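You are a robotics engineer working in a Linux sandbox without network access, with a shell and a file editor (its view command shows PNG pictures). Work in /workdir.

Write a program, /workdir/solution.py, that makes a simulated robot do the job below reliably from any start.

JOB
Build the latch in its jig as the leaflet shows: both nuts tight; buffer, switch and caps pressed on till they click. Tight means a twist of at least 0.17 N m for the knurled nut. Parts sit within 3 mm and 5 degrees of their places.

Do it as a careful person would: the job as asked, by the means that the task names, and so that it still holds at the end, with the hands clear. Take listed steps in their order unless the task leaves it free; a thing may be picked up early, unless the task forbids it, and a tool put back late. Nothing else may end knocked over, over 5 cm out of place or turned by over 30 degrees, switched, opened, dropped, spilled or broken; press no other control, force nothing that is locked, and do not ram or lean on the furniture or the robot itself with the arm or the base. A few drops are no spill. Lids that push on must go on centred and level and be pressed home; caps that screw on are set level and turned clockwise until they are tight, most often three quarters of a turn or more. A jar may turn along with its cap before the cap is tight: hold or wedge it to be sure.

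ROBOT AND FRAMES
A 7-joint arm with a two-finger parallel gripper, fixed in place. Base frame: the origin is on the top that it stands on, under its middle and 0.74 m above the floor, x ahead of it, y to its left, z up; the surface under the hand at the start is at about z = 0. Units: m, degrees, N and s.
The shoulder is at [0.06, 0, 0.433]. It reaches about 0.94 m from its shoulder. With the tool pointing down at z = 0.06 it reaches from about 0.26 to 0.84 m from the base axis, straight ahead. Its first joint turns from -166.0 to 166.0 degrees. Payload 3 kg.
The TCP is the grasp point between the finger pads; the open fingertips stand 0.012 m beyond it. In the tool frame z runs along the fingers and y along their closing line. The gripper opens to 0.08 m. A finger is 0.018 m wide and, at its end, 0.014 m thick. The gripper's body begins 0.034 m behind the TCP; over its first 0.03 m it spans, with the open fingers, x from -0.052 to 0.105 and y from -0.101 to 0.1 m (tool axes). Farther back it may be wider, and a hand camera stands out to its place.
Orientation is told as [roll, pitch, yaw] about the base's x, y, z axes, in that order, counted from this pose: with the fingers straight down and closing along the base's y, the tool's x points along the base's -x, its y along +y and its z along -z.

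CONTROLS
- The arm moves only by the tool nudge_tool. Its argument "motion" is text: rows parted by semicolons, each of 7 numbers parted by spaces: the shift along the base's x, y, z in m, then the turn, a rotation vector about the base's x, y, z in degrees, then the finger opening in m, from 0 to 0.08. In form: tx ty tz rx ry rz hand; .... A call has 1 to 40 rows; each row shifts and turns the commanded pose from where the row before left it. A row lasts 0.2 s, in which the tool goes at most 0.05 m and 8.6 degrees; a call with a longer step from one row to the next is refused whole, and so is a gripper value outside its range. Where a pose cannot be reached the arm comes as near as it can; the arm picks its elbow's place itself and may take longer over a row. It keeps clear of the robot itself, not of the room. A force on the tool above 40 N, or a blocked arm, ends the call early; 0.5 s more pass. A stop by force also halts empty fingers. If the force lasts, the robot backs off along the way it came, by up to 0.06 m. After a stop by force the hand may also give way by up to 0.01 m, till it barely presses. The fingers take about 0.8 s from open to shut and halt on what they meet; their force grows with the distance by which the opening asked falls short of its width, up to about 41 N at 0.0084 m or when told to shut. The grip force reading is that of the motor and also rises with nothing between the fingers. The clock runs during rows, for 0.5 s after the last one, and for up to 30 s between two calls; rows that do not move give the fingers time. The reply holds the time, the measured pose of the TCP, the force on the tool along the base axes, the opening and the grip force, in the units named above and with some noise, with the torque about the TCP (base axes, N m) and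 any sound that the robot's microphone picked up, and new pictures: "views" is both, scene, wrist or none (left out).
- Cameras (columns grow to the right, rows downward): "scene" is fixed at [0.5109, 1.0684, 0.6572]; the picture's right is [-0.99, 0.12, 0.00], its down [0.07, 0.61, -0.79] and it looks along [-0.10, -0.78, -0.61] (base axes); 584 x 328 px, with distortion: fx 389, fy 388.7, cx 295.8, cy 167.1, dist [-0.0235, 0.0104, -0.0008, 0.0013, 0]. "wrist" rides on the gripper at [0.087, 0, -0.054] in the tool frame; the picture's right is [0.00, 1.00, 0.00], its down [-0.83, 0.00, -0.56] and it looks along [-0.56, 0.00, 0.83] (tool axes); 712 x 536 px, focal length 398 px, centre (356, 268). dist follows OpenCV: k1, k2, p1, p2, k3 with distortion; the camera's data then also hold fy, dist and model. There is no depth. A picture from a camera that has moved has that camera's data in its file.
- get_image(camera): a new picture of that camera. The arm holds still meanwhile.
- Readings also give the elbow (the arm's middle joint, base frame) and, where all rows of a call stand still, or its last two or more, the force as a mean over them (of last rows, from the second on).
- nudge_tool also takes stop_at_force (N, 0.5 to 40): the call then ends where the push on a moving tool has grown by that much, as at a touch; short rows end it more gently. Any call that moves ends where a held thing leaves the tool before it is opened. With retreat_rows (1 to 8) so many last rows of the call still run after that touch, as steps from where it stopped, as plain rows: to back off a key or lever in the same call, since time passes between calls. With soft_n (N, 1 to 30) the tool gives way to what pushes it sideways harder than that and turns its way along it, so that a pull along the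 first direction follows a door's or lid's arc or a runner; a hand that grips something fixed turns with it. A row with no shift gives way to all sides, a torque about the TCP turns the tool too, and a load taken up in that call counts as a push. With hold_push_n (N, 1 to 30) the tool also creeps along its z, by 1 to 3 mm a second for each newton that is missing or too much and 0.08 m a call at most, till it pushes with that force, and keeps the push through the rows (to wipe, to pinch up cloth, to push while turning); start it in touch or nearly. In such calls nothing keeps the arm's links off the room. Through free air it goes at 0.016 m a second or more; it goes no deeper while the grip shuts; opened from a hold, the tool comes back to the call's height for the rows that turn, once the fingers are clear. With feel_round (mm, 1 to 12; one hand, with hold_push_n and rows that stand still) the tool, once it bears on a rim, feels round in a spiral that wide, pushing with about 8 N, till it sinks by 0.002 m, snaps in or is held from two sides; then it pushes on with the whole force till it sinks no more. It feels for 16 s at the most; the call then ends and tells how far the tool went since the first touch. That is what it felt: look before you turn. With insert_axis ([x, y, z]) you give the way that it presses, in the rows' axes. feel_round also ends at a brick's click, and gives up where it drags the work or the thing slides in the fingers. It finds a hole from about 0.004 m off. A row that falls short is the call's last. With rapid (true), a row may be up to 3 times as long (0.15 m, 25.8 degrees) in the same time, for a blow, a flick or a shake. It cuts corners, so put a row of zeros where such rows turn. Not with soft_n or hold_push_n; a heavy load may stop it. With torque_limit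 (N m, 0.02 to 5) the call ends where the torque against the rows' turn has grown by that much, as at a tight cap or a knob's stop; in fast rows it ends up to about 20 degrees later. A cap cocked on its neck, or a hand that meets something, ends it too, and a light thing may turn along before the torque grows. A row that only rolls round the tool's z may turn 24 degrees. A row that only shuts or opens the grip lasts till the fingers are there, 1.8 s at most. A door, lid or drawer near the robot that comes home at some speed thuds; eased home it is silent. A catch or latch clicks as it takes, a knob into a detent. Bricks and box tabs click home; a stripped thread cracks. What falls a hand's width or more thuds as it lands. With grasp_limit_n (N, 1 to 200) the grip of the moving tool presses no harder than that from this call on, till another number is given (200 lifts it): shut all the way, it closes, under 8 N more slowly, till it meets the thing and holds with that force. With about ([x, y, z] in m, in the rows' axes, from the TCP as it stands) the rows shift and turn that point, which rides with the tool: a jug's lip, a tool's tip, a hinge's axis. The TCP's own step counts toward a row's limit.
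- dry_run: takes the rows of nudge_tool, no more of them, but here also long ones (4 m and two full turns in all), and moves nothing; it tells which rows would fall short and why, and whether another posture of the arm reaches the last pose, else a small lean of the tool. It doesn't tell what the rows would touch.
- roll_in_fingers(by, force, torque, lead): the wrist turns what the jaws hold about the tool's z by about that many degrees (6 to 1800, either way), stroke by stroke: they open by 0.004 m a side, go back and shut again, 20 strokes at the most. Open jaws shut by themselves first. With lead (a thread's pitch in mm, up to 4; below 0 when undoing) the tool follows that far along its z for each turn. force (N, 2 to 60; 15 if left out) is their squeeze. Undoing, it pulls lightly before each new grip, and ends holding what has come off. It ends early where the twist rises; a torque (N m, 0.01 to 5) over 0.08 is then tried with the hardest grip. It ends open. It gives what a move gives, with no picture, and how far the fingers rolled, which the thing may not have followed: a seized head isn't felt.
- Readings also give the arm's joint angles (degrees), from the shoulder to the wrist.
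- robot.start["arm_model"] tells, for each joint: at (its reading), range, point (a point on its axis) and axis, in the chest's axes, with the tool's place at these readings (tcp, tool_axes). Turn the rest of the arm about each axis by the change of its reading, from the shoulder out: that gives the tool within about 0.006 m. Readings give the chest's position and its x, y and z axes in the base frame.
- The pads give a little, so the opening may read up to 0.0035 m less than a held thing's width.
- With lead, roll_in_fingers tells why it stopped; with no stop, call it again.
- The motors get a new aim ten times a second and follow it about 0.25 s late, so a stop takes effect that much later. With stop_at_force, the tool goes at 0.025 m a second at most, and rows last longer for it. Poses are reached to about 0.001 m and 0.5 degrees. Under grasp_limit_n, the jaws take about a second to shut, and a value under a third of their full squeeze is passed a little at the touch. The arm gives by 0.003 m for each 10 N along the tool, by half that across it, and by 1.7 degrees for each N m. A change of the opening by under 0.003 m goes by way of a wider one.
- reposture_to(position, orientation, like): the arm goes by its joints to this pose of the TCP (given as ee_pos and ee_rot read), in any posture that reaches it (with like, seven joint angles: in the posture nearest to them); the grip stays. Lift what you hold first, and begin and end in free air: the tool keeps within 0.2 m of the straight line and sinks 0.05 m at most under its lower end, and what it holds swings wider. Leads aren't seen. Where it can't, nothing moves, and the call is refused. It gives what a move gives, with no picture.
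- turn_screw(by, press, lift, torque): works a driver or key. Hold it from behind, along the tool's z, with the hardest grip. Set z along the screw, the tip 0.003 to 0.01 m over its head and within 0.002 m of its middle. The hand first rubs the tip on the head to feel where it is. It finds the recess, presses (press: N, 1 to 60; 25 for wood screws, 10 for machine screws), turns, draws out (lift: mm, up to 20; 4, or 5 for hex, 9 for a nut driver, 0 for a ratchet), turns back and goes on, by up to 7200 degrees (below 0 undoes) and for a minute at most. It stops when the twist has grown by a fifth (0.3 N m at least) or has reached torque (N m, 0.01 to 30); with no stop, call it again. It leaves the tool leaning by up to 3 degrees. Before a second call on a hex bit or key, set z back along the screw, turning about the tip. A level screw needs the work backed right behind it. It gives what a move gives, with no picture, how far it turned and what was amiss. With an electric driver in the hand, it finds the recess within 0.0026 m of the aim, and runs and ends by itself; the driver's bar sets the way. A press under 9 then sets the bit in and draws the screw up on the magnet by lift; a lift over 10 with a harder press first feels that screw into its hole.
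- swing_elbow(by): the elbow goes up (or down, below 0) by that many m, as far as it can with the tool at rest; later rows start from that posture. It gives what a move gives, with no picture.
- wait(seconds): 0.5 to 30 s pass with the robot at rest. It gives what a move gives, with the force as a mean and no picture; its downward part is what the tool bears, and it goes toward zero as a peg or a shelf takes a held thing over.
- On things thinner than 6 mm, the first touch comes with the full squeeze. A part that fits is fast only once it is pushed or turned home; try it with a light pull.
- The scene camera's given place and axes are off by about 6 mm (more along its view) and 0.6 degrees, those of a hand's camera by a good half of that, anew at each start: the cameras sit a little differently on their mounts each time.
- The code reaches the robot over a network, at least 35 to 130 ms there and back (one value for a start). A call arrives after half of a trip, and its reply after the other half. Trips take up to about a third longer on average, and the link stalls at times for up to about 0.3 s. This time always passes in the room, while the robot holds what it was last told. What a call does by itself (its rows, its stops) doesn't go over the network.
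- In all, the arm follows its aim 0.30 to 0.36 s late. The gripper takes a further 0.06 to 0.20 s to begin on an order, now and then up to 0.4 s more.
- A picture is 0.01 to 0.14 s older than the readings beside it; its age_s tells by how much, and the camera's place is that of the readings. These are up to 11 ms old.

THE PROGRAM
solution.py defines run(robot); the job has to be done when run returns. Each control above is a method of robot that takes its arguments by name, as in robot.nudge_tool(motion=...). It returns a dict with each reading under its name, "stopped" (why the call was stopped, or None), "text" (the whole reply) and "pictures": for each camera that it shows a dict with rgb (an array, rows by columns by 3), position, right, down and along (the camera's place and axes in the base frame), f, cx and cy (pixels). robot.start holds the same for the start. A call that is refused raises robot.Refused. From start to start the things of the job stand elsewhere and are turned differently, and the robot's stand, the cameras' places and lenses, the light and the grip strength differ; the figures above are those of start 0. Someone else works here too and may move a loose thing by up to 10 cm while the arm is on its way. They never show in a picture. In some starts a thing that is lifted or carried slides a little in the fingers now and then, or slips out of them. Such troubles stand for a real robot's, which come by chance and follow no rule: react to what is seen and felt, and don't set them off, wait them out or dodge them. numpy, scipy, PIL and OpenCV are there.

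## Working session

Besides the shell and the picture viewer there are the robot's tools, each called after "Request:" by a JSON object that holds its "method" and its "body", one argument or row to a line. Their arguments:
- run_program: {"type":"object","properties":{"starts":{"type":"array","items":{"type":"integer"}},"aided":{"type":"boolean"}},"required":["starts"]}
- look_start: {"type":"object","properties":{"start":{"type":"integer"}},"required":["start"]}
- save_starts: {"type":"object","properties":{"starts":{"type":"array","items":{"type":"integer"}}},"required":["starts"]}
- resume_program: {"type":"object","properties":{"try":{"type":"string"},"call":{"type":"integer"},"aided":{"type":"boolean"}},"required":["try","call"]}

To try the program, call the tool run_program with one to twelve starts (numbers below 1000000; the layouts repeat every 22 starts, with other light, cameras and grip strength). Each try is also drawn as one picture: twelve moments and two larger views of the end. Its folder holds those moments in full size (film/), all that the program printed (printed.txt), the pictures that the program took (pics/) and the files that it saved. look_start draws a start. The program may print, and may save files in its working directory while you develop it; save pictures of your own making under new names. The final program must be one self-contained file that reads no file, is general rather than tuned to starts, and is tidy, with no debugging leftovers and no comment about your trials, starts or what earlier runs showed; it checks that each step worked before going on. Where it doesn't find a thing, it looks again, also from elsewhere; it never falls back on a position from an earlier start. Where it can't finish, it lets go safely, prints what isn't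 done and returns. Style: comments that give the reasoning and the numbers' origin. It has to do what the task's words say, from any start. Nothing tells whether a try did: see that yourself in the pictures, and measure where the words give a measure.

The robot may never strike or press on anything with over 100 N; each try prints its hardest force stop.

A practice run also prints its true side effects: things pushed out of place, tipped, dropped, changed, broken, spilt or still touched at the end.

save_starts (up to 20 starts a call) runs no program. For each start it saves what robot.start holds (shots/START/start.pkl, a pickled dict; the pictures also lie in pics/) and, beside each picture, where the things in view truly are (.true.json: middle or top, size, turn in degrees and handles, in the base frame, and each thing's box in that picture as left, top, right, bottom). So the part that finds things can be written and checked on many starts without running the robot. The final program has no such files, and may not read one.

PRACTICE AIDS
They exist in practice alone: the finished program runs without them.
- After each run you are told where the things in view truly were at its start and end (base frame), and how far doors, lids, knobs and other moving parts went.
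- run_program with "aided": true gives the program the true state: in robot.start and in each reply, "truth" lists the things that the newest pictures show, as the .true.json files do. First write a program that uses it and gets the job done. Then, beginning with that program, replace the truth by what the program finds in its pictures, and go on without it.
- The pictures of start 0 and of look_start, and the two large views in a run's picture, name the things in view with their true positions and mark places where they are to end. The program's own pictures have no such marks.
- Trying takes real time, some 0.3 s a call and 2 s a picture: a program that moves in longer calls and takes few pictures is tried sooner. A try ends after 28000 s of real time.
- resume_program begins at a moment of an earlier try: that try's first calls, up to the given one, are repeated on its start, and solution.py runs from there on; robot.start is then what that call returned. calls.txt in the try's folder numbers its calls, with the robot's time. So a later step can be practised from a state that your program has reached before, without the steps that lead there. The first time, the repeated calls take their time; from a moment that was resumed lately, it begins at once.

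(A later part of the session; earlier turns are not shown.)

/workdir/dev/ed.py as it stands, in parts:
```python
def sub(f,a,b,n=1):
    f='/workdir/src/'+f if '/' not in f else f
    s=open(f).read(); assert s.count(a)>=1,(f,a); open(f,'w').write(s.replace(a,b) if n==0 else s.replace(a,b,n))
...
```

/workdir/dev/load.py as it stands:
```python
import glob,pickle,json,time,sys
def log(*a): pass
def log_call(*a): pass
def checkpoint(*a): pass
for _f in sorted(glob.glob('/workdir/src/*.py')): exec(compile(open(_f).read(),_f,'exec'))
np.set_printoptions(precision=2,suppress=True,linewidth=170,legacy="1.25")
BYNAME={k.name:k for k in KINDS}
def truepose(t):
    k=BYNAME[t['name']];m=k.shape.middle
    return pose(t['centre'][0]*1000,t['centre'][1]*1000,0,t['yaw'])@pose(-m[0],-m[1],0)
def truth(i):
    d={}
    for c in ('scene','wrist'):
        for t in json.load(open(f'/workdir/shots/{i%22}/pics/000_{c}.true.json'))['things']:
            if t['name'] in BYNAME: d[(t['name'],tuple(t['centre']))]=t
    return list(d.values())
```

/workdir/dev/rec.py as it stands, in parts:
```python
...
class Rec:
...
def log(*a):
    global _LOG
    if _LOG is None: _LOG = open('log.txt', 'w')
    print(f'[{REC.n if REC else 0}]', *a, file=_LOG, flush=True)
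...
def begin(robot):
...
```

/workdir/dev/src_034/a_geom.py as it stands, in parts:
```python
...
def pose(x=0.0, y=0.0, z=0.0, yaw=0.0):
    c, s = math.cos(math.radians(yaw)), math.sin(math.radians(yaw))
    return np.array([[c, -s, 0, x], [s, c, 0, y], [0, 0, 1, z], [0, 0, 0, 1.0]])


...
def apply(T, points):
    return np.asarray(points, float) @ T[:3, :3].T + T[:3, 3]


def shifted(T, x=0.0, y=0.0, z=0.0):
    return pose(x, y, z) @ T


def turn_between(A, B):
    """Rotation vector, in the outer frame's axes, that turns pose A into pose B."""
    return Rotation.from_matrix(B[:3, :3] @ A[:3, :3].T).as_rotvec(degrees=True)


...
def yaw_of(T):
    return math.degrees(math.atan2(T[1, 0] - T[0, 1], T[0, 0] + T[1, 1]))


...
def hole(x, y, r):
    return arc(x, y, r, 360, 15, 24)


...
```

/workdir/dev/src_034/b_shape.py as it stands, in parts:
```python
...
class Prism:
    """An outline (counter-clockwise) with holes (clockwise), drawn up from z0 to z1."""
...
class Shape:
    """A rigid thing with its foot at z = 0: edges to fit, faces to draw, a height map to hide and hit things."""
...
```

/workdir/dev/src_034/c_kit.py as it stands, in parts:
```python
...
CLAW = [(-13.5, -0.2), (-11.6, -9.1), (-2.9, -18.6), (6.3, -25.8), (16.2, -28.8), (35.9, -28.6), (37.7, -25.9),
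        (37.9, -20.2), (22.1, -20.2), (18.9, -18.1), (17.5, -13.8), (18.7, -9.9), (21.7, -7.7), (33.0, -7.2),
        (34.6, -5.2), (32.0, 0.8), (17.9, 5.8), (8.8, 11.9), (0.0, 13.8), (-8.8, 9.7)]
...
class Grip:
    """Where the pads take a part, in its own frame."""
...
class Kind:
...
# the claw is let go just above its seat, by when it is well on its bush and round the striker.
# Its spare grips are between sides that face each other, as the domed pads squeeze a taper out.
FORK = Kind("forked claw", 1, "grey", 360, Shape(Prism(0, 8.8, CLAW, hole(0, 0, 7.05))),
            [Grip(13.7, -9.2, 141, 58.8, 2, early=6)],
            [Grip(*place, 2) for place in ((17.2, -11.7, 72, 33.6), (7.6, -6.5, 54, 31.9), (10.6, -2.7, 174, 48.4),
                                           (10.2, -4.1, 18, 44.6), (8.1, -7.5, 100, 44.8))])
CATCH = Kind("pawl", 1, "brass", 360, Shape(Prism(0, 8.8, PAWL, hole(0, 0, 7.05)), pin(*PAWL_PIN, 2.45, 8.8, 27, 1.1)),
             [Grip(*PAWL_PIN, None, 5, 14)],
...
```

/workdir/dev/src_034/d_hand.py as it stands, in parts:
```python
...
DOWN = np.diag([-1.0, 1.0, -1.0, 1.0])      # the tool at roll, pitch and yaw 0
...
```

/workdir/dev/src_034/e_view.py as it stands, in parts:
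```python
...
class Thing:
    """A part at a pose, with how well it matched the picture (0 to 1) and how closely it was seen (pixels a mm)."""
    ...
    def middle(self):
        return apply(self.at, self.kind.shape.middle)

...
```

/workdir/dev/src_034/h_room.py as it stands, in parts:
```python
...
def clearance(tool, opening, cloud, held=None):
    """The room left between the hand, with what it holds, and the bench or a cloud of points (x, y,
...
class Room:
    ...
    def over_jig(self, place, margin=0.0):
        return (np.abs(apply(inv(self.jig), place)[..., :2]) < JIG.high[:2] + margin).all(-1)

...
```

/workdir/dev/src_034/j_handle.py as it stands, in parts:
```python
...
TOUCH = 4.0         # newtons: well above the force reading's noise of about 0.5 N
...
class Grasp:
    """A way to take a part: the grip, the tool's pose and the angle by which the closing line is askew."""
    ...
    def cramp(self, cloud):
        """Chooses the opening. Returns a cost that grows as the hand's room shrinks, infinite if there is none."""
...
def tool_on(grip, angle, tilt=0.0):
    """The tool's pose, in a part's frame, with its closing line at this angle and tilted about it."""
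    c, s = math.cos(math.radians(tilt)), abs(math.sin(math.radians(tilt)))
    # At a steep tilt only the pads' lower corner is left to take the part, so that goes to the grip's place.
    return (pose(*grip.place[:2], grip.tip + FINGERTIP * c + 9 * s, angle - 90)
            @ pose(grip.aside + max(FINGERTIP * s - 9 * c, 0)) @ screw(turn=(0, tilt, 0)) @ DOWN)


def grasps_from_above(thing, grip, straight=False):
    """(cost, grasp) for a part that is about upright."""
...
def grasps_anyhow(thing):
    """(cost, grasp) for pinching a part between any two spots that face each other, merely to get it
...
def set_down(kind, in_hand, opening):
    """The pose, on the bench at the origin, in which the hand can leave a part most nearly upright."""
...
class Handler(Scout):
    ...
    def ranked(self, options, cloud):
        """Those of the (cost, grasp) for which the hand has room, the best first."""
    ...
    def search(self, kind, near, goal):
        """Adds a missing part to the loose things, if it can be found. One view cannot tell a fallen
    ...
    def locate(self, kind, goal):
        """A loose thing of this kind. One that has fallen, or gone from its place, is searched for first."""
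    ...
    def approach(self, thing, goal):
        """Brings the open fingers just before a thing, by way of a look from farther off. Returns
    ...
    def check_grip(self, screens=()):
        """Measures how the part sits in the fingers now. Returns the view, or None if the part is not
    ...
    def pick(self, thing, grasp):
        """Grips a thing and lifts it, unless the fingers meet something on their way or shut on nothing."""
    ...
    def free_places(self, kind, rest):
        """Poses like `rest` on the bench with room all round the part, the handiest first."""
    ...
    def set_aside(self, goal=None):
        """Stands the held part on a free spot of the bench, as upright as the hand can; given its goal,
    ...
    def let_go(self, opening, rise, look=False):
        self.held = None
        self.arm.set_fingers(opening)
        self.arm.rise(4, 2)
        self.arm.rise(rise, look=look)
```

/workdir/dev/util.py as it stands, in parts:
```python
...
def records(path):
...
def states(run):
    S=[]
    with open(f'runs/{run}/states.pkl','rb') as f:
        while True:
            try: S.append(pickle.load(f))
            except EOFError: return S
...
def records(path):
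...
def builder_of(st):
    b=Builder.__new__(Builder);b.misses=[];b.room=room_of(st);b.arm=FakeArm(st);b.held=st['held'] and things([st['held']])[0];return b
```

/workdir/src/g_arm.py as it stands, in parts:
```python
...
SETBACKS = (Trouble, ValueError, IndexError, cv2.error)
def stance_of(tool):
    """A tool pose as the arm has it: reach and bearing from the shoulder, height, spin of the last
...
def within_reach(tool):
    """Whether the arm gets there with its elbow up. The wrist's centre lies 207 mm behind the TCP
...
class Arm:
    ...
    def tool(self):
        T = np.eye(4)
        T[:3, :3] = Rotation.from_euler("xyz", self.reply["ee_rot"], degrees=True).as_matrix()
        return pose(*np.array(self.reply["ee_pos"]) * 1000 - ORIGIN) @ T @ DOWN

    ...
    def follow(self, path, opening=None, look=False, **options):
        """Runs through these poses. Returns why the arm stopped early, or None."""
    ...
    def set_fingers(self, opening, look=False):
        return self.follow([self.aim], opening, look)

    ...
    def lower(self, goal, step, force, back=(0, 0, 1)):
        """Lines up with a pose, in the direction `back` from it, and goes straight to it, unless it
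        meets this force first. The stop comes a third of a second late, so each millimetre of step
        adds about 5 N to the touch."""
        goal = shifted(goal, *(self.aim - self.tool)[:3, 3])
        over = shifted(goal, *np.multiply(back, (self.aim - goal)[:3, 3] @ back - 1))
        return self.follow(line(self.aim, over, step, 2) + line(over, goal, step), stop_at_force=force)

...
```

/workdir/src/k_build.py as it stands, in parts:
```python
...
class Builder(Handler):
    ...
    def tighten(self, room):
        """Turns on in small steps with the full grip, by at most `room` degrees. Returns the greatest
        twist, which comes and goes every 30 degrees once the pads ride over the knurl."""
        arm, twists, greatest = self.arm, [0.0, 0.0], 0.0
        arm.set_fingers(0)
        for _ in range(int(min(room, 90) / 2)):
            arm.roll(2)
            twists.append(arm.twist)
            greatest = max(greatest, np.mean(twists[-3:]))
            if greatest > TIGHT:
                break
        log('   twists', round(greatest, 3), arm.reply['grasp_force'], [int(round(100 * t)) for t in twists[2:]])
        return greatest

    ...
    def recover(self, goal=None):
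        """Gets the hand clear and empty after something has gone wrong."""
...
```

```bash
cd /workdir && cat build.sh; cat > dev/main_grips.py <<'E'
TESTKIND=FORK
def grip_tests(b):
    import random
    arm,room=b.arm,b.room
    goal=room.jig@pose(0,0,25)
    rnd=random.Random(int(abs(arm.mount_error[0,3])*1e6))
    combos=[(g,f) for g in TESTKIND.grips+TESTKIND.spare_grips for f in (0,180) if g.angle is not None]
    rnd.shuffle(combos)
    normal=b.grasps
    def tool_for(at,g,f,tilt,hi): return at@pose(z=hi)@tool_on(g,g.angle+f,tilt)
    def feasible(thing,g,f,tilt,hi):
        gr=Grasp(g,tool_for(thing.at,g,f,tilt,hi))
        cloud=room.cloud(close_to=thing)
        ok=within_reach(gr.tool) and gr.cramp(cloud)<math.inf
        return gr if ok else None
    def replace(g,f):
        for _ in range(5):
            b.grasps=normal
            thing=b.locate(TESTKIND,goal)
            def only(thing,goal,only_direct=False):
                cloud=room.cloud(close_to=thing)
                yield from b.ranked(((c+r,x) for r,gg in enumerate(TESTKIND.grips+TESTKIND.spare_grips) for c,x in grasps_from_above(thing,gg)),cloud)
            b.grasps=only
            gr=b.approach(thing,goal)
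            if gr: b.pick(thing,gr)
            if b.held: break
            b.doubt=thing.middle
        rest=set_down(TESTKIND,b.held.at,b.grasp.opening)
        places=b.free_places(TESTKIND,rest);cloud=room.cloud()
        def good():
            for at in places:
                r=stance_of(at@DOWN)[0]
                if 330<r<520 and all(within_reach(tool_for(at,g,f,t,h)) and clearance(tool_for(at,g,f,t,h),g.width+12,cloud)>0.5 for t,h in ((0,0),(38,0),(52,2.5))) and abs(stance_of(tool_for(at,g,f,0,0))[3])<50: yield at
        fp=b.free_places
        b.free_places=lambda k,r:[x for at in itertools.islice(good(),8) for x in (at,at,at)] or places
        b.set_aside()
        b.free_places=fp
    for g,f in combos:
        need=True
        for tilt,hi in ((0,0),(-28,0),(30,0),(38,0),(46,0),(46,2.5),(52,2.5),(58,2.5)):
            try:
                if need: replace(g,f); need=False
                thing=b.locate(TESTKIND,goal)
                if not feasible(thing,g,f,tilt,hi): log('TEST',g.width,f,tilt,hi,'infeasible'); continue
                b.grasps=lambda thing,goal,only_direct=False:filter(None,[feasible(thing,g,f,tilt,hi)])
                gr=b.approach(thing,goal)
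                if not gr: log('TEST',g.width,f,tilt,hi,'moved'); b.doubt=thing.middle; need=True; continue
                try: b.pick(thing,gr)
                except Trouble as e: log('lift',e)
                w=arm.width
                if b.held:
                    arm.follow([arm.aim]*6)
                if b.held and arm.width>0.5*g.width:
                    before=b.held.at.copy();v=b.check_grip()
                    log('TEST',g.width,f,tilt,hi,'HELD',round(arm.width-g.width,1),arm.reply['grasp_force'],(b.held.at-before)[:3,3],turn_between(before,b.held.at),v is not None)
                    arm.lower(shifted(gr.tool,z=-1),2,TOUCH)
                    at=arm.tool@before
                    b.let_go(gr.opening,30)
                    room.loose.append(Thing(TESTKIND,pose(*at[:2,3],0,yaw_of(at)),detail=2.0))
                else:
                    log('TEST',g.width,f,tilt,hi,'LOST',b.held is not None)
                    if b.held: b.held=None; arm.set_fingers(gr.opening)
                    b.doubt=thing.middle; need=True
            except SETBACKS as e:
                log('TEST',g.width,f,tilt,hi,'trouble',e); b.grasps=normal
                if isinstance(e,Hopeless): return
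                b.recover(); need=True
def run(robot):
    Rec.CAP=2000
    b=begin(robot)
    try: grip_tests(b)
    except TimeUp: pass
    except Exception: log('CRASH',traceback.format_exc())
E
./build.sh dev/rec.py dev/main_grips.py
```

```text
#!/bin/bash
# build.sh [dev files...]
cd /workdir
python3 - "$@" <<'PY'
import glob,sys
parts=[open(f).read().strip('\n') for f in sorted(glob.glob('src/*.py'))+sys.argv[1:]]
open('solution.py','w').write('\n\n\n'.join(parts)+'\n')
PY
python3 -m py_compile solution.py && wc -l solution.py
2361 solution.py
```

Request:
{"method": "run_program", "body": {
  "starts": [0,22,13,35]
}}

```text
start 0: the program ran to its end; ended at 2195 s after 1201 calls; force stops 1, the hardest at 40 N; side effects: none; picture: runs/050_start0/film.png
truly, at the start (base frame, m): back plate middle [0.457, 0.548, 0.019], turned -99.0 degrees; forked claw middle [0.63, 0.275, 0.005], turned 109.0 degrees; pawl middle [0.362, 0.32, 0.014], turned 72.0 degrees; flanged bush middle [0.711, 0.427, 0.01], turned 153.0 degrees; coil spring middle [0.399, 0.403, 0.004], turned 165.0 degrees; spacer sleeve middle [0.346, 0.387, 0.01], turned 52.0 degrees; flanged bush middle [0.495, 0.191, 0.01], turned -69.0 degrees; coil spring middle [0.255, 0.319, 0.004], turned 179.0 degrees; spacer sleeve middle [0.654, 0.429, 0.01], turned 69.0 degrees; cover plate middle [0.259, 0.149, 0.01], turned -121.0 degrees; release lever middle [0.263, -0.15, 0.011], turned 120.0 degrees; rubber buffer middle [0.607, 0.53, 0.008], turned 52.0 degrees; sensor switch middle [0.405, 0.137, 0.008], turned -166.0 degrees; knurled nut middle [0.442, 0.086, 0.008], turned -173.0 degrees; push cap middle [0.559, 0.445, 0.007], turned -55.0 degrees; knurled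 nut middle [0.388, 0.001, 0.008], turned -128.0 degrees
truly, at the end (base frame, m): back plate middle [0.457, 0.548, 0.019], turned -99.0 degrees; forked claw middle [0.263, 0.433, 0.005], turned -100.0 degrees; pawl middle [0.362, 0.32, 0.014], turned 72.0 degrees; flanged bush middle [0.711, 0.427, 0.01], turned 153.0 degrees; coil spring middle [0.399, 0.403, 0.004], turned 165.0 degrees; spacer sleeve middle [0.346, 0.387, 0.01], turned 52.0 degrees; flanged bush middle [0.495, 0.191, 0.01], turned -69.0 degrees; coil spring middle [0.307, 0.304, 0.004], turned 161.0 degrees; spacer sleeve middle [0.654, 0.429, 0.01], turned 69.0 degrees; cover plate middle [0.259, 0.149, 0.01], turned -121.0 degrees; release lever middle [0.263, -0.15, 0.011], turned 120.0 degrees; rubber buffer middle [0.607, 0.53, 0.008], turned 52.0 degrees; sensor switch middle [0.405, 0.137, 0.008], turned -166.0 degrees; knurled nut middle [0.442, 0.086, 0.008], turned -173.0 degrees; push cap middle [0.559, 0.445, 0.007], turned -55.0 degrees; knurled nut middle [0.388, 0.001, 0.008], turned -128.0 degrees

start 22: the program ran to its end; ended at 2511 s after 1333 calls; force stops 0; side effects: none; picture: runs/050_start22/film.png
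truly, at the start (base frame, m): back plate middle [0.457, 0.548, 0.019], turned -99.0 degrees; forked claw middle [0.63, 0.275, 0.005], turned 109.0 degrees; pawl middle [0.362, 0.32, 0.014], turned 72.0 degrees; flanged bush middle [0.711, 0.427, 0.01], turned 153.0 degrees; coil spring middle [0.399, 0.403, 0.004], turned 165.0 degrees; spacer sleeve middle [0.346, 0.387, 0.01], turned 52.0 degrees; flanged bush middle [0.495, 0.191, 0.01], turned -69.0 degrees; coil spring middle [0.255, 0.319, 0.004], turned 179.0 degrees; spacer sleeve middle [0.654, 0.429, 0.01], turned 69.0 degrees; cover plate middle [0.259, 0.149, 0.01], turned -121.0 degrees; release lever middle [0.263, -0.15, 0.011], turned 120.0 degrees; rubber buffer middle [0.607, 0.53, 0.008], turned 52.0 degrees; sensor switch middle [0.405, 0.137, 0.008], turned -166.0 degrees; knurled nut middle [0.442, 0.086, 0.008], turned -173.0 degrees; push cap middle [0.559, 0.445, 0.007], turned -55.0 degrees; knurled nut middle [0.388, 0.001, 0.008], turned -128.0 degrees
truly, at the end (base frame, m): back plate middle [0.457, 0.548, 0.019], turned -99.0 degrees; forked claw middle [0.249, 0.418, 0.005], turned -87.0 degrees; pawl middle [0.362, 0.32, 0.014], turned 72.0 degrees; flanged bush middle [0.711, 0.427, 0.01], turned 153.0 degrees; coil spring middle [0.399, 0.403, 0.004], turned 165.0 degrees; spacer sleeve middle [0.346, 0.387, 0.01], turned 52.0 degrees; flanged bush middle [0.495, 0.191, 0.01], turned -69.0 degrees; coil spring middle [0.255, 0.319, 0.004], turned 179.0 degrees; spacer sleeve middle [0.654, 0.429, 0.01], turned 69.0 degrees; cover plate middle [0.259, 0.149, 0.01], turned -121.0 degrees; release lever middle [0.263, -0.15, 0.011], turned 120.0 degrees; rubber buffer middle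 [0.607, 0.53, 0.008], turned 52.0 degrees; sensor switch middle [0.405, 0.137, 0.008], turned -166.0 degrees; knurled nut middle [0.442, 0.086, 0.008], turned -173.0 degrees; push cap middle [0.559, 0.445, 0.007], turned -55.0 degrees; knurled nut middle [0.388, 0.001, 0.008], turned -128.0 degrees

start 13: the program ran to its end; ended at 2618 s after 1337 calls; force stops 0; side effects: none; picture: runs/050_start13/film.png
truly, at the start (base frame, m): back plate middle [0.248, 0.321, 0.019], turned 152.0 degrees; forked claw middle [0.649, 0.124, 0.005], turned -162.0 degrees; pawl middle [0.866, 0.231, 0.014], turned -27.0 degrees; flanged bush middle [0.337, 0.133, 0.01], turned -35.0 degrees; coil spring middle [0.471, 0.327, 0.004], turned -75.0 degrees; spacer sleeve middle [0.137, 0.22, 0.01], turned -154.0 degrees; flanged bush middle [0.296, 0.168, 0.01], turned -90.0 degrees; coil spring middle [0.572, 0.319, 0.004], turned -40.0 degrees; spacer sleeve middle [0.389, 0.053, 0.01], turned -7.0 degrees; cover plate middle [0.697, 0.267, 0.01], turned -17.0 degrees; release lever middle [0.855, 0.144, 0.011], turned -94.0 degrees; rubber buffer middle [0.287, 0.214, 0.008], turned 102.0 degrees; sensor switch middle [0.365, 0.337, 0.008], turned -55.0 degrees; knurled nut middle [0.816, 0.065, 0.008], turned 157.0 degrees; push cap middle [0.743, 0.1, 0.007], turned 34.0 degrees; knurled nut middle [0.534, 0.042, 0.008], turned -32.0 degrees
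truly, at the end (base frame, m): back plate middle [0.248, 0.321, 0.019], turned 152.0 degrees; forked claw middle [0.526, 0.12, 0.005], turned 108.0 degrees; pawl middle [0.866, 0.231, 0.014], turned -27.0 degrees; flanged bush middle [0.337, 0.133, 0.01], turned -35.0 degrees; coil spring middle [0.471, 0.327, 0.004], turned -75.0 degrees; flanged bush middle [0.296, 0.168, 0.01], turned -90.0 degrees; coil spring middle [0.572, 0.319, 0.004], turned -40.0 degrees; spacer sleeve middle [0.389, 0.053, 0.01], turned -7.0 degrees; cover plate middle [0.697, 0.267, 0.01], turned -17.0 degrees; release lever middle [0.855, 0.144, 0.011], turned -94.0 degrees; rubber buffer middle [0.287, 0.214, 0.008], turned 102.0 degrees; knurled nut middle [0.816, 0.065, 0.008], turned 157.0 degrees; push cap middle [0.743, 0.1, 0.007], turned 34.0 degrees; knurled nut middle [0.534, 0.042, 0.008], turned -32.0 degrees; push cap middle [0.296, 0.112, 0.007], turned 50.0 degrees; leaflet middle [0.478, 0.549, 0.133], turned 7.0 degrees

start 35: the program ran to its end; ended at 2279 s after 1241 calls; force stops 1, the hardest at 40 N; side effects: none; picture: runs/050_start35/film.png
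truly, at the start (base frame, m): back plate middle [0.248, 0.321, 0.019], turned 152.0 degrees; forked claw middle [0.649, 0.124, 0.005], turned -162.0 degrees; pawl middle [0.866, 0.231, 0.014], turned -27.0 degrees; flanged bush middle [0.337, 0.133, 0.01], turned -35.0 degrees; coil spring middle [0.472, 0.327, 0.004], turned -75.0 degrees; spacer sleeve middle [0.137, 0.22, 0.01], turned -154.0 degrees; flanged bush middle [0.296, 0.168, 0.01], turned -90.0 degrees; coil spring middle [0.572, 0.319, 0.004], turned -40.0 degrees; spacer sleeve middle [0.389, 0.053, 0.01], turned -7.0 degrees; cover plate middle [0.697, 0.267, 0.01], turned -17.0 degrees; release lever middle [0.855, 0.144, 0.011], turned -94.0 degrees; sensor switch middle [0.365, 0.337, 0.008], turned -55.0 degrees; knurled nut middle [0.816, 0.065, 0.008], turned 157.0 degrees; push cap middle [0.743, 0.1, 0.007], turned 34.0 degrees; knurled nut middle [0.534, 0.042, 0.008], turned -32.0 degrees; push cap middle [0.296, 0.112, 0.007], turned 50.0 degrees
truly, at the end (base frame, m): forked claw middle [0.535, 0.115, 0.005], turned 71.0 degrees; pawl middle [0.866, 0.231, 0.014], turned -27.0 degrees; flanged bush middle [0.337, 0.133, 0.01], turned -35.0 degrees; coil spring middle [0.472, 0.327, 0.004], turned -75.0 degrees; spacer sleeve middle [0.137, 0.22, 0.01], turned -154.0 degrees; coil spring middle [0.572, 0.319, 0.004], turned -40.0 degrees; spacer sleeve middle [0.389, 0.053, 0.01], turned -7.0 degrees; cover plate middle [0.697, 0.267, 0.01], turned -17.0 degrees; release lever middle [0.855, 0.144, 0.011], turned -94.0 degrees; knurled nut middle [0.816, 0.065, 0.008], turned 157.0 degrees; push cap middle [0.743, 0.1, 0.007], turned 34.0 degrees; knurled nut middle [0.534,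 0.042, 0.008], turned -32.0 degrees; push cap middle [0.296, 0.112, 0.007], turned 50.0 degrees; leaflet middle [0.479, 0.549, 0.133], turned 7.0 degrees
```

```bash
cd /workdir; ls runs | tail -5; cat > /tmp/t.py <<'E'
import glob,re,collections
T=collections.defaultdict(lambda:collections.defaultdict(list))
for f in sorted(glob.glob('runs/050_*/log.txt')):
    for l in open(f):
        m=re.search(r'TEST ([\d.]+) (\d+) (-?\d+) ([\d.]+) (\w+)(.*)',l)
        if m:
            w,fl,t,h,res,rest=m.groups()
            s={'HELD':'H','LOST':'X','infeasible':'.','moved':'m','trouble':'t'}[res]
            if res=='HELD':
                d=float(rest.split()[0]); s='H' if d>-1.5 else 'h'
                if rest.strip().endswith('False'): s='?'
            T[(float(w),int(fl))][(int(t),float(h))].append(s)
cols=[(0,0),(-28,0),(30,0),(38,0),(46,0),(46,2.5),(52,2.5),(58,2.5)]
print(' '*12,*[f'{str(c):10}' for c in cols])
for k in sorted(T): print(f'{str(k):12}',*[f"{''.join(T[k][c]):10}" for c in cols])
E
python3 /tmp/t.py; grep -hE "trouble|CRASH|40 N|stopped: .*force" runs/050_*/log.txt | cut -c1-200 | head -20
```

```text
049_start1015
050_start0
050_start13
050_start22
050_start35
             (0, 0)     (-28, 0)   (30, 0)    (38, 0)    (46, 0)    (46, 2.5)  (52, 2.5)  (58, 2.5) 
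(31.9, 0)    ....       ....       ....       ....       ....       HttH       ....       ....      
(31.9, 180)  ....       ....       ....       ....       ....       XXXH       XHXX       ....      
(33.6, 0)    ....       HHHH       ....       HHHH       .HH.       .HHH       .HHt       ....      
(33.6, 180)  ....       ....       HXHH       HHHH       HHHH       HHHH       tHHH       ....      
(44.6, 0)    HHHH       X?.X       H?HH       HXHH       H??H       ???H       Ht.H       ....      
(44.6, 180)  H?HH       H.HH       XXXX       XXXX       XXXX       XXXX       XXXX       ....      
(44.8, 0)    ???X       t.Xh       H?X?       X.?.       ?.H.       ?.?.       ?.?.       ....      
(44.8, 180)  ????       tmtX       ?XtX       XXXX       XXXX       XXXX       XXXX       t...      
(48.4, 0)    .HHH       .HHH       .HHH       .HXH       .HHH       .HHH       .HHH       ....      
(48.4, 180)  HHHH       HHH.       HHXH       HHHH       HHHH       HHHH       HHXH       ....      
(58.8, 0)    HHHH       HH.H       HXHH       HXHH       HHHH       HHHH       HXHH       ....      
(58.8, 180)  HHHH       HHHH       HHHH       HHHH       HHHH       HHHH       HHHH       ....      
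[39]    stopped: stopped in row 1: the force on the tool passed its limit at 40 N (the readings are from after the stop); the commanded pose is now the measured one
[167] TEST 44.8 0 -28 0 trouble the forked claw cannot be reached
[335] TEST 33.6 180 52 2.5 trouble a part slipped out of the fingers
[788] TEST 44.8 180 -28 0 trouble the forked claw cannot be reached
[925] TEST 44.8 180 58 2.5 trouble a part slipped out of the fingers
[576] TEST 44.6 0 52 2.5 trouble the forked claw cannot be reached
[617] TEST 31.9 0 46 2.5 trouble a part slipped out of the fingers
[58] TEST 44.8 180 -28 0 trouble the forked claw cannot be reached
[67] TEST 44.8 180 30 0 trouble a part slipped out of the fingers
[223] TEST 31.9 0 46 2.5 trouble a part slipped out of the fingers
[210]    stopped: stopped in row 2: the force on the tool passed its limit at 40 N (the readings are from after the stop); the commanded pose is now the measured one
[1050] TEST 33.6 0 52 2.5 trouble the forked claw cannot be reached
```

```bash
cd /workdir && grep -H "LOST" runs/050_*/log.txt | grep -vE "44\.[68]" | cut -c1-120; echo; sed -n 1,16p runs/050_start0/log.txt | cut -c1-230; echo; grep -B8 -A6 "40 N" runs/050_start35/log.txt | cut -c1-230
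```

```text
runs/050_start0/log.txt:[711] TEST 31.9 180 46 2.5 LOST False
runs/050_start0/log.txt:[739] TEST 31.9 180 52 2.5 LOST False
runs/050_start13/log.txt:[55] TEST 31.9 180 46 2.5 LOST False
runs/050_start13/log.txt:[798] TEST 58.8 0 30 0 LOST True
runs/050_start13/log.txt:[827] TEST 58.8 0 38 0 LOST True
runs/050_start13/log.txt:[882] TEST 58.8 0 52 2.5 LOST False
runs/050_start13/log.txt:[1072] TEST 33.6 180 30 0 LOST True
runs/050_start22/log.txt:[346] TEST 31.9 180 46 2.5 LOST False
runs/050_start22/log.txt:[374] TEST 31.9 180 52 2.5 LOST False
runs/050_start22/log.txt:[564] TEST 48.4 0 38 0 LOST True
runs/050_start22/log.txt:[1063] TEST 48.4 180 30 0 LOST True
runs/050_start22/log.txt:[1132] TEST 48.4 180 52 2.5 LOST True
runs/050_start35/log.txt:[1101] TEST 31.9 180 52 2.5 LOST False

[26] jig [480.75 296.62   0.  ] -135.04297112210642 [3.35 0.38 1.52] [-0.05  0.08 -0.03]
[26] [('flanged bush', [712.0, 426.0], 0.94), ('forked claw', [631.0, 275.0], 0.87), ('sensor switch', [405.0, 137.0], 0.92), ('push cap', [559.0, 445.0], 0.93), ('spacer sleeve', [654.0, 428.0], 0.91), ('flanged bush', [494.0, 19
[26] checkpoint survey
[28] approach forked claw False False [635.19  25.83  14.   -46.09  -0.    -0.  ] 58.8 66.8 [31.0, 48.1, -5.0, 103.1, 8.2, 29.1, 40.7]
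[28]   seen forked claw [-0.6  0.3 -0. ] [ 0.   -0.    0.38] 0.88
[30] approach forked claw True False [634.78  25.88  14.   -45.76  -0.    -0.  ] 58.8 66.8 [30.4, 55.1, -4.2, 99.3, 8.4, 25.8, 40.1]
[30]   seen forked claw [0.19 0.04 0.  ] [-0.    0.   -0.66] 0.85
[32] shut 58.7 58.8 40.4 [0.0, -0.9, 0.2] middle [ 1.12 -2.34  9.73] moved [ 0.13 -0.57  0.  ] [-0.    0.    0.02] 0.72
[36]   grip 58.7 [0. 0. 0.] moved [ 0.12  0.19 -0.1 ] [ 0.45  0.17 -0.22] 0.85
[38] aside forked claw lean 0 [476.45  64.6   14.03 184.68  -0.68   0.  ] [ 0.83 -0.1   0.47] [-0.6, 0.2, 0.2]
[39]    stopped: stopped in row 1: the force on the tool passed its limit at 40 N (the readings are from after the stop); the commanded pose is now the measured one
[43] approach forked claw False False [477.34  64.59  14.     4.87   0.     0.  ] 58.8 66.8 [48.0, 34.5, 11.2, 135.1, -31.2, 12.6, 18.4]
[43]   seen forked claw [ 0.64 -0.48 -0.  ] [-0.   -0.    0.41] 0.83
[45] approach forked claw True False [477.2   64.5   14.     5.37  -0.     0.  ] 58.8 66.8 [52.7, 43.1, 6.0, 130.8, -33.9, 7.6, 20.6]
[45]   seen forked claw [-0.05  0.11 -0.  ] [-0.  -0.  -0.2] 0.79
[47] shut 58.6 58.8 40.5 [0.0, -0.5, 0.1] middle [-0.69  2.   10.21] moved [0.89 0.1  0.  ] [-0.   -0.   -0.34] 0.71

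[194]   seen forked claw [ 0.16 -0.11  0.  ] [-0.    0.   -0.12] 0.72
[196] shut 30.8 44.8 31.4 [-0.5, 0.1, 0.4] middle [4.37 0.71 9.18] moved [ 0.93 -1.02  0.  ] [ 0.  -0.  -0.5] 0.08
[199]   grip 30.8 [ 0.   -0.75  0.  ] moved [ 0.1   0.04 -0.77] [-0.14 -0.13 -0.24] 0.11
[199] TEST 44.8 180 0 0 HELD -14.0 30.7 [0. 0. 0.] [0. 0. 0.] False
[205] approach forked claw False False [485.1   13.9   16.82  -1.26  -0.62 -27.99] 44.8 52.8 [85.0, 59.9, -51.1, 137.6, 139.3, 34.4, -91.8]
[205]   seen forked claw [-12.73  -5.84  -0.  ] [ 0.    0.   48.42] 0.71
[208] approach forked claw True False [470.58  13.98  16.82  47.08  20.5  -19.07] 44.8 52.8 [33.8, 43.2, -18.8, 129.6, 115.0, 33.3, -151.3]
[208]   seen forked claw [0.35 1.14 0.  ] [-0.   -0.   -0.23] 0.69
[210]    stopped: stopped in row 2: the force on the tool passed its limit at 40 N (the readings are from after the stop); the commanded pose is now the measured one
[211] MISSED forked claw [-0.3   0.26  1.58] 53.0
[212] TEST 44.8 180 -28 0 LOST False
[214] reposture [58.8, -17.7, -28.5, 148.6, -11.2, 47.4, -39.1] [419.36  30.59 349.7   47.61   0.08  -0.21]
[215] unwound [23.6, -15.6, 7.0, 148.7, 2.7, 46.7, -1.9] [420.17  30.51 349.9   -0.11   0.1   -0.2 ]
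[221]   stray forked claw (array([463.08, 222.3 ,  28.45]), 5, 0.0)
[221]   stray forked claw (array([503.67,  81.76,   4.11]), 0, 0.77)
```

```bash
cd /workdir && cat > /tmp/a.py <<'E'
exec(open('/workdir/dev/util.py').read())
R=records('050_start0')
for i in range(35,43):
    n,kw,r=R[i]
    if isinstance(r,dict): print(i,n,{k:(v if k!='motion' else (v.count(';')+1,v[-66:])) for k,v in kw.items()},r.get('time'),r.get('ee_pos'),r.get('force'),r.get('wrist_torque'),r.get('grip_width'),r.get('grasp_force'),r.get('joint angles'),r.get('elbow'),r.get('stopped'))
E
OMP_NUM_THREADS=1 python3 /tmp/a.py; grep -B12 -A3 "TEST 58.8 0 52 2.5 LOST" runs/050_start13/log.txt | cut -c1-200
```

```text
35 nudge_tool {'motion': (40, ' -0.009000 0.000000 0.000000 -0.026234 -0.009243 7.298327 0.000000'), 'views': 'none'} 69.6 [0.266, 0.4297, 0.0903] [-0.5, 0.0, -0.2] [-0.01, 0.02, 0.02] 0.0587 40.8 [17.4, 42.4, 38.0, 131.9, -65.6, 27.2, -139.2] [0.295, 0.1275, 0.6223] None
36 nudge_tool {'motion': (5, '00; 0.000000 0.000000 0.000000 0.000000 0.000000 0.000000 0.000000'), 'views': 'wrist'} 71.3 [0.2659, 0.4296, 0.0441] [0.5, -0.8, -0.3] [0.03, -0.01, 0.0] 0.0587 41.4 [22.1, 48.9, 32.0, 127.4, -72.2, 24.9, -134.9] [0.3057, 0.1482, 0.5876] None
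37 nudge_tool {'motion': (10, '0; 0.000000 0.000000 -0.002742 0.000000 0.000000 0.000000 0.000000'), 'views': 'none', 'stop_at_force': 4.0} 74.3 [0.2638, 0.4312, 0.0189] [0.1, 0.2, -1.1] [0.03, 0.03, -0.02] 0.0587 41.3 [25.1, 52.4, 29.4, 124.4, -75.0, 24.6, -131.8] [0.3112, 0.1615, 0.5694] None
38 nudge_tool {'motion': (14, '0; 0.000000 0.000000 -0.000956 0.000000 0.000000 0.000000 0.000000'), 'views': 'none', 'stop_at_force': 4.0} 76.6 [0.2652, 0.4303, 0.0149] [-0.6, 0.2, 0.2] [0.01, 0.04, -0.02] 0.0587 41.0 [25.2, 53.0, 28.9, 124.0, -75.4, 24.3, -131.7] [0.3111, 0.1608, 0.5675] stopped in row 8: the force on the tool changed by as much as was asked; the commanded pose now lies on the row's line, as far along as the tool got
39 nudge_tool {'motion': (1, '0.000000 0.000000 0.000000 0.000000 0.000000 0.000000 0.066800'), 'views': 'none'} 77.5 [0.2652, 0.4303, 0.015] [0.2, -0.8, -0.3] [0.01, -0.02, -0.05] 0.0606 0.1 [25.3, 52.9, 28.8, 124.1, -75.7, 24.2, -131.3] [0.312, 0.161, 0.5689] stopped in row 1: the force on the tool passed its limit at 40 N (the readings are from after the stop); the commanded pose is now the measured one
40 nudge_tool {'motion': (3, '00; 0.000000 0.000000 0.001333 0.000000 0.000000 0.000000 0.066800'), 'views': 'none'} 79.5 [0.2651, 0.43, 0.0187] [0.4, 0.1, -0.2] [0.01, 0.0, 0.01] 0.0667 0.1 [25.1, 52.3, 29.2, 124.5, -75.3, 24.3, -131.6] [0.3111, 0.1615, 0.569] None
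41 nudge_tool {'motion': (3, '00; 0.000000 0.000000 0.007933 0.000000 0.000000 0.000000 0.066800'), 'views': 'none'} 80.8 [0.264, 0.4288, 0.042] [0.1, -0.3, -0.2] [0.02, 0.01, -0.02] 0.0667 0.0 [23.1, 48.8, 31.5, 127.3, -72.5, 25.2, -133.5] [0.302, 0.1537, 0.5888] None
42 dry_run {'motion': (26, '0; 0.000000 0.000000 -0.032500 0.000000 0.000000 0.000000 0.066800')} None None None None None None None None None
[863] approach forked claw False False [485.08  13.58  19.31 -35.75  26.88  37.33] 58.8 66.8 [0.4, 56.0, 4.3, 90.2, 15.4, 76.8, 16.7]
[863]   seen forked claw [-0.77  0.21 -0.  ] [ 0.   -0.    0.24] 0.85
[865] approach forked claw True False [484.39  13.63  19.31 -35.56  26.75  37.42] 58.8 66.8 [1.2, 56.3, 4.9, 96.5, 16.4, 70.1, 15.7]
[865]   seen forked claw [ 0.13 -0.2  -0.  ] [-0.    0.   -0.32] 0.88
[867] shut 58.4 58.8 43.1 [-0.3, -0.4, -0.4] middle [-10.97   2.36  11.04] moved [ 0.58  0.61 -0.  ] [-0.   -0.    0.21] 0.64
[870]   grip 58.4 [ 0.   0.5 -0.9] moved [-0.35  0.07  0.78] [-0.11 -1.46  0.12] 0.74
[870] TEST 58.8 0 46 2.5 HELD -0.4 42.9 [-0.78  0.07  0.41] [-0.11 -1.46  0.12] True
[876] approach forked claw False False [487.01  13.39  18.98 -35.4   30.12  42.39] 58.8 66.8 [-0.8, 61.8, 4.9, 81.1, 15.4, 85.8, 17.4]
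[876]   seen forked claw [-0.76  0.22 -0.  ] [ 0.   -0.   -0.22] 0.84
[878] approach forked claw True False [486.3   13.44  18.98 -35.66  30.31  42.25] 58.8 66.8 [0.0, 61.1, 5.3, 88.5, 16.2, 79.1, 16.4]
[878]   seen forked claw [ 0.   -0.07 -0.  ] [ 0.   -0.    0.01] 0.9
[881] MISSED forked claw [ 1.11 -1.05 -0.98] 66.5
[882] TEST 58.8 0 52 2.5 LOST False
[889]   stray forked claw (array([464.39, 221.46,  31.72]), 9, 0.11)
[889]   stray forked claw (array([502.12, 110.38,   4.25]), 0, 0.74)
[889] examined forked claw [531. 116.   4.] 3 (array([502.15, 110.36,   4.4 ]), 0, 0.74, True)
```

```bash
cd /workdir && cat > /tmp/t.py <<'E'
import glob,re,collections
T=collections.defaultdict(list)
for f in sorted(glob.glob('runs/0[234]*/log.txt')):
    if int(f[5:8])<20: continue
    last=None
    for l in open(f):
        m=re.search(r'approach (.*?) True (True|False) \[(.*?)\] ([\d.]+) ',l)
        if m:
            s=[float(x) for x in m.group(3).split()]
            last=(m.group(1),round(float(m.group(4)),1),10*round((s[4]**2+s[5]**2)**.5/10))
            if m.group(2)=='True': last=(m.group(1),'direct',0)
        elif last and ('] shut' in l or 'MISSED' in l):
            T[last].append('H' if '] shut' in l else 'X('+f[5:].split('/')[0]+')'); last=None
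for k in sorted(T,key=str): print(k,T[k].count('H'),[x for x in T[k] if x!='H'])
E
python3 /tmp/t.py
```

```text
('back plate', 'direct', 0) 31 []
('back plate', 3.0, 0) 2 []
('back plate', 3.0, 10) 4 []
('back plate', 6.0, 0) 5 []
('back plate', 6.0, 10) 3 []
('back plate', 6.0, 20) 5 []
('back plate', 6.0, 30) 6 []
('back plate', 6.0, 40) 1 []
('coil spring', 'direct', 0) 84 []
('coil spring', 19.0, 0) 5 []
('coil spring', 19.0, 10) 9 []
('coil spring', 19.0, 20) 2 []
('coil spring', 19.0, 30) 2 []
('coil spring', 19.0, 40) 4 []
('cover plate', 'direct', 0) 38 []
('cover plate', 3.0, 0) 2 []
('cover plate', 3.0, 10) 1 []
('cover plate', 40.0, 0) 4 []
('flanged bush', 'direct', 0) 103 []
('flanged bush', 13.0, 0) 3 []
('flanged bush', 13.0, 10) 3 []
('flanged bush', 13.0, 20) 1 []
('flanged bush', 20.0, 10) 0 ['X(034_start63)']
('flanged bush', 20.0, 40) 0 ['X(034_start63)']
('forked claw', 'direct', 0) 47 []
('forked claw', 31.9, 50) 0 ['X(048_start1015)', 'X(048_start69)']
('forked claw', 32.3, 0) 2 []
('forked claw', 33.4, 0) 1 []
('forked claw', 33.4, 50) 0 ['X(020_start24)', 'X(031_start46)']
('forked claw', 33.6, 10) 2 []
('forked claw', 33.6, 40) 1 []
('forked claw', 37.5, 30) 1 []
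('forked claw', 44.6, 0) 1 []
('forked claw', 45.6, 0) 0 ['X(021_start43)']
('forked claw', 46.0, 10) 1 []
('forked claw', 46.0, 20) 1 []
('forked claw', 48.4, 40) 1 []
('forked claw', 57.2, 40) 1 []
('forked claw', 58.8, 0) 12 []
('forked claw', 58.8, 10) 3 []
('forked claw', 58.8, 50) 3 []
('knurled nut', 'direct', 0) 73 []
('knurled nut', 24.0, 0) 7 []
('knurled nut', 24.0, 10) 5 []
('knurled nut', 24.0, 20) 4 []
('knurled nut', 24.0, 30) 4 []
('knurled nut', 24.0, 40) 2 []
('knurled nut', 24.0, 50) 1 []
('pawl', 'direct', 0) 44 []
('pawl', 5.0, 0) 2 []
('pawl', 5.0, 10) 6 []
('pawl', 5.0, 20) 3 []
('pawl', 5.0, 30) 5 []
('pawl', 5.0, 40) 3 []
('pawl', 5.0, 60) 1 []
('push cap', 'direct', 0) 70 []
('push cap', 16.0, 0) 4 []
('push cap', 16.0, 10) 1 []
('push cap', 16.0, 20) 2 []
('push cap', 16.0, 30) 2 []
('release lever', 'direct', 0) 38 []
('release lever', 15.0, 0) 1 []
('release lever', 15.0, 10) 2 []
('release lever', 15.0, 30) 5 []
('release lever', 15.0, 50) 3 []
('release lever', 3.0, 0) 8 []
('release lever', 3.0, 10) 3 []
('release lever', 3.0, 20) 4 []
('release lever', 3.0, 30) 1 []
('release lever', 3.0, 50) 2 []
('rubber buffer', 'direct', 0) 57 []
('rubber buffer', 14.0, 10) 1 []
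('rubber buffer', 14.0, 30) 1 []
('rubber buffer', 14.0, 50) 2 []
('rubber buffer', 19.2, 0) 1 []
('sensor switch', 'direct', 0) 50 []
('sensor switch', 12.6, 0) 2 []
('sensor switch', 12.6, 20) 1 []
('sensor switch', 24.0, 10) 3 []
('sensor switch', 24.0, 40) 4 []
('sensor switch', 26.8, 0) 1 []
('spacer sleeve', 'direct', 0) 83 []
('spacer sleeve', 14.0, 0) 5 []
('spacer sleeve', 14.0, 10) 13 []
('spacer sleeve', 14.0, 20) 3 []
('spacer sleeve', 14.0, 30) 5 []
('spacer sleeve', 14.0, 40) 1 []
('spacer sleeve', 14.0, 50) 3 []
```

```bash
cd /workdir && cat dev/ed.py; python3 - <<'E'
exec(open('/workdir/dev/ed.py').read())
s=open('src/c_kit.py').read()
old=s[s.index("# Its spare grips are between sides"):s.index("CATCH = Kind")]
new='''# Each of its grips has a corner to catch between the pads' teeth, which squeeze out mere sloping sides.
FORK = Kind("forked claw", 1, "grey", 360, Shape(Prism(0, 8.8, CLAW, hole(0, 0, 7.05))),
            [Grip(13.7, -9.2, 141, 58.8, 2, early=6)], [Grip(10.6, -2.7, 174, 48.4, 2), Grip(17.2, -11.7, 72, 33.6, 2)])
'''
open('src/c_kit.py','w').write(s.replace(old,new))
E
cat > /tmp/cov.py <<'E'
exec(open('/workdir/dev/util.py').read())
import os,collections
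rng=np.random.default_rng(1)
seen={}
for d in sorted(glob.glob('runs/0[234]*_start*'),reverse=True):
    lay=int(d.split('start')[1])%22
    if lay in seen or not os.path.exists(d+'/states.pkl'): continue
    S=[s for n,t,s in states(d[5:]) if len(s['fitted'])==5 and t=='flanged bush']
    if S: seen[lay]=S[0]
print(sorted(seen))
extra=Grip(10.2,-4.1,18,44.6,2)
def best(b,thing,grips):
    cloud=b.room.cloud(close_to=thing); nearby=cloud[np.linalg.norm(cloud[:, :3] - thing.middle, axis=1) < 330]
    return next(b.ranked(((c+r,g) for r,grip in enumerate(grips) for c,g in grasps_from_above(thing,grip)),nearby),None),nearby
cnt=collections.Counter()
for lay,st in sorted(seen.items()):
    b=builder_of(st)
    th=[t for t in b.room.loose if t.kind is FORK]
    if not th: print(lay,'none'); continue
    thing=th[0]; at0=thing.at.copy()
    g,_=best(b,thing,FORK.grips+FORK.spare_grips)
    print(lay,g and (g.grip.width,stance_of(g.tool).round()),flush=True)
    others=cKDTree(b.room.cloud(but=thing)[b.room.cloud(but=thing)[:,2]<40][:,:2])
    for k in range(25):
        thing.at=pose(*(at0[:2,3]+rng.uniform(-80,80,2)),0,rng.uniform(0,360))
        if others.query(apply(thing.at,FORK.shape.skin)[:,:2])[0].min()<6 or b.room.over_jig(thing.middle): continue
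        g,nearby=best(b,thing,FORK.grips+FORK.spare_grips)
        if g: cnt['ok']+=1
        elif best(b,thing,[extra])[0]: cnt['44.6']+=1; print('   44.6',thing.middle.round(),stance_of(best(b,thing,[extra])[0].tool).round())
        elif next(b.ranked(grasps_anyhow(thing),nearby),None): cnt['anyhow']+=1; print('   anyhow',thing.middle.round())
        else: cnt['none']+=1; print('   none',thing.middle.round())
print(cnt)
E
OMP_NUM_THREADS=1 timeout 560 python3 /tmp/cov.py
```

```text
def sub(f,a,b,n=1):
    f='/workdir/src/'+f if '/' not in f else f
    s=open(f).read(); assert s.count(a)>=1,(f,a); open(f,'w').write(s.replace(a,b) if n==0 else s.replace(a,b,n))
def between(f,a,b,new):
    f='/workdir/src/'+f if '/' not in f else f
    s=open(f).read(); i=s.index(a); j=s.index(b,i) if b else len(s); open(f,'w').write(s[:i]+new+s[j:])
[0, 1, 2, 3, 4, 5, 6, 7, 8, 9, 10, 11, 12, 13, 14, 15, 16, 17, 18, 19, 20, 21]
0 (58.8, array([634.,  26.,  14., -46.,  -0.,   0.]))
1 (48.4, array([299.,  57.,  16., -58., -10.,  -6.]))
2 (58.8, array([251.,  68.,  19.,   7.,  -6.,  52.]))
   44.6 [116. 204.   4.] [219.  75.  19.  11. -10.  51.]
   none [ 64. 190.   4.]
   none [ 51. 174.   4.]
   none [158. 166.   4.]
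3 (48.4, array([260.,  69.,  17., -50.,  35.,  29.]))
   anyhow [ 87. 210.   4.]
   none [106. 177.   4.]
   none [ 82. 174.   4.]
4 (58.8, array([664.,  22.,  14.,  84.,   0.,  -0.]))
5 (58.8, array([553., -41.,  14., -18.,   0.,   0.]))
6 None
   none [45. 49.  4.]
   none [124. -39.   4.]
   none [106.  38.   4.]
   none [26. 25.  4.]
   none [58. 64.  4.]
   none [113.  38.   4.]
   none [116.  -2.   4.]
   none [ 46. -17.   4.]
   none [153.  29.   4.]
   none [ 11. -33.   4.]
   none [154. -23.   4.]
   none [  3. -70.   4.]
   none [ 11. -63.   4.]
   none [ 94. -59.   4.]
   none [ 33. -27.   4.]
   anyhow [168.  41.   4.]
   none [125.  17.   4.]
   none [  2. -89.   4.]
   none [ 26. -41.   4.]
   none [139. -46.   4.]
   none [ 55. -61.   4.]
   none [43. 12.  4.]
   none [141.  27.   4.]
   none [ 86. -42.   4.]
   none [ 14. -31.   4.]
7 (58.8, array([542.,  10.,  14., -50.,  -0.,   0.]))
8 None
   none [ 41. -95.   4.]
   none [174. -45.   4.]
   none [ 52. -79.   4.]
   none [ 74. -10.   4.]
   none [155.  48.   4.]
   none [117. -11.   4.]
   none [ 27. -18.   4.]
   none [ 89. -77.   4.]
   none [142. -53.   4.]
   none [55. -4.  4.]
   none [31. 14.  4.]
   none [78. -9.  4.]
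   none [58. -7.  4.]
   none [104.  32.   4.]
   none [ 71. -39.   4.]
   none [ 56. -63.   4.]
   none [148.  46.   4.]
   none [ 82. -45.   4.]
   none [88. 53.  4.]
   none [156.  36.   4.]
   none [118.  32.   4.]
   none [30. 31.  4.]
   none [ 58. -51.   4.]
   none [ 58. -52.   4.]
   none [29.  4.  4.]
9 (58.8, array([315.,  13.,  14., -60.,  -0.,  -0.]))
10 (58.8, array([524.,   2.,  14.,  83.,   0.,   0.]))
11 None
   none [ 2. 76.  4.]
   none [-14.  45.   4.]
   none [120.  74.   4.]
   none [108. 135.   4.]
   none [ 4. 17.  4.]
   none [-12.  -2.   4.]
   none [26.  8.  4.]
   none [128. 126.   4.]
   none [121. 116.   4.]
   none [32. 91.  4.]
   none [38. 27.  4.]
   none [72. -6.  4.]
   none [43. 30.  4.]
   none [69. 99.  4.]
   none [  9. 109.   4.]
   none [59. 59.  4.]
   none [28. 46.  4.]
   none [89.  8.  4.]
   none [95. 82.  4.]
   none [ 13. 116.   4.]
   none [136. 114.   4.]
   none [44. 90.  4.]
   none [85. 97.  4.]
   none [145.  45.   4.]
12 (58.8, array([411.,  52.,  14.,  31.,  -0.,   0.]))
13 (58.8, array([599.,  12.,  14.,  57.,   0.,  -0.]))
14 (58.8, array([461.,   9.,  14., 151.,  -0.,   0.]))
15 (58.8, array([309.,  47.,  14., 123.,   0.,  -0.]))
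16 (58.8, array([479., -50.,  14.,  67.,   0.,   0.]))
17 (58.8, array([436., -13.,  14.,  95.,  -0.,  -0.]))
18 (58.8, array([307.,   8.,  14.,  32.,   0.,  -0.]))
19 (33.6, array([191., -28.,  17.,  34., -21.,  32.]))
   none [123. -88.   4.]
   none [161. -27.   4.]
   none [186. -22.   4.]
   anyhow [169. -57.   4.]
20 (48.4, array([552.,  54.,  14.,  72.,  -0.,  -0.]))
21 (58.8, array([567.,  38.,  14.,  18.,  -0.,  -0.]))
Counter({'ok': 337, 'none': 81, 'anyhow': 3, '44.6': 1})
```

```bash
cd /workdir && python3 - <<'E'
exec(open('/workdir/dev/ed.py').read())
sub('c_kit.py',"# Each of its grips has a corner to catch between the pads' teeth, which squeeze out mere sloping sides.","# Its spare grips are between two corners and two long parallel sides; the pads would squeeze a taper out.")
E
cat > /tmp/a.py <<'E'
exec(open('/workdir/dev/util.py').read())
R=records('034_start68')
for i in range(135,140):
    n,kw,r=R[i]
    if isinstance(r,dict): print(i,n,r.get('time'),r.get('ee_pos'),r.get('ee_rot'),r.get('grip_width'))
E
OMP_NUM_THREADS=1 python3 /tmp/a.py; sed -n 135,139p runs/034_start68/calls.txt
cat > dev/exp_off.py <<'E'
import numpy as np, cv2
from scipy.spatial.transform import Rotation
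def run(robot):
    r=robot.start
    R=Rotation.from_euler('xyz',r['ee_rot'],degrees=True).as_matrix()@np.diag([-1,1,-1])
    f=R[:,2]*(1,1,0); f/=np.linalg.norm(f)
    def row(d,o): return ' '.join(f'{x/1000:.5f}' for x in d)+f' 0 0 0 {o}'
    still=lambda o:row((0,0,0),o)
    p0=np.array(r['ee_pos'])
    r=robot.nudge_tool(motion=';'.join([row(f*OFF/2+(0,0,UP/2),0.0668)]*2+[still(0.0668)]*2))
    print('moved',(np.array(r['ee_pos'])-p0)@f*1000,r['ee_pos'],r['force'])
    r=robot.nudge_tool(motion=';'.join([still(0)]*3),views='wrist')
    cv2.imwrite('g.jpg',r['pictures']['wrist']['rgb'][...,::-1])
    print('shut',r['grip_width'],r['grasp_force'],r['force'],r['stopped'])
    r=robot.nudge_tool(motion=';'.join([row((0,0,5),0)]*4+[still(0)]*8))
    print('lifted',r['grip_width'],r['stopped'])
E
(echo "OFF,UP=-2,0"; cat dev/exp_off.py) > solution.py
```

```text
135 dry_run None None None None
136 nudge_tool 297.1 [0.158, 0.249, 0.0314] [0.0, 52.0, 74.4] 0.0672
137 nudge_tool 299.7 [0.1535, 0.2321, 0.0198] [0.0, 52.0, 74.4] 0.0672
138 nudge_tool 301.1 [0.1536, 0.2323, 0.0198] [0.1, 52.0, 74.5] 0.0585
139 nudge_tool 302.7 [0.1527, 0.2315, 0.0504] [0.0, 52.0, 74.4] 0.0585
135 295.6 s dry_run
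136 297.1 s nudge_tool
137 299.7 s nudge_tool
138 301.1 s nudge_tool
139 302.7 s nudge_tool
```

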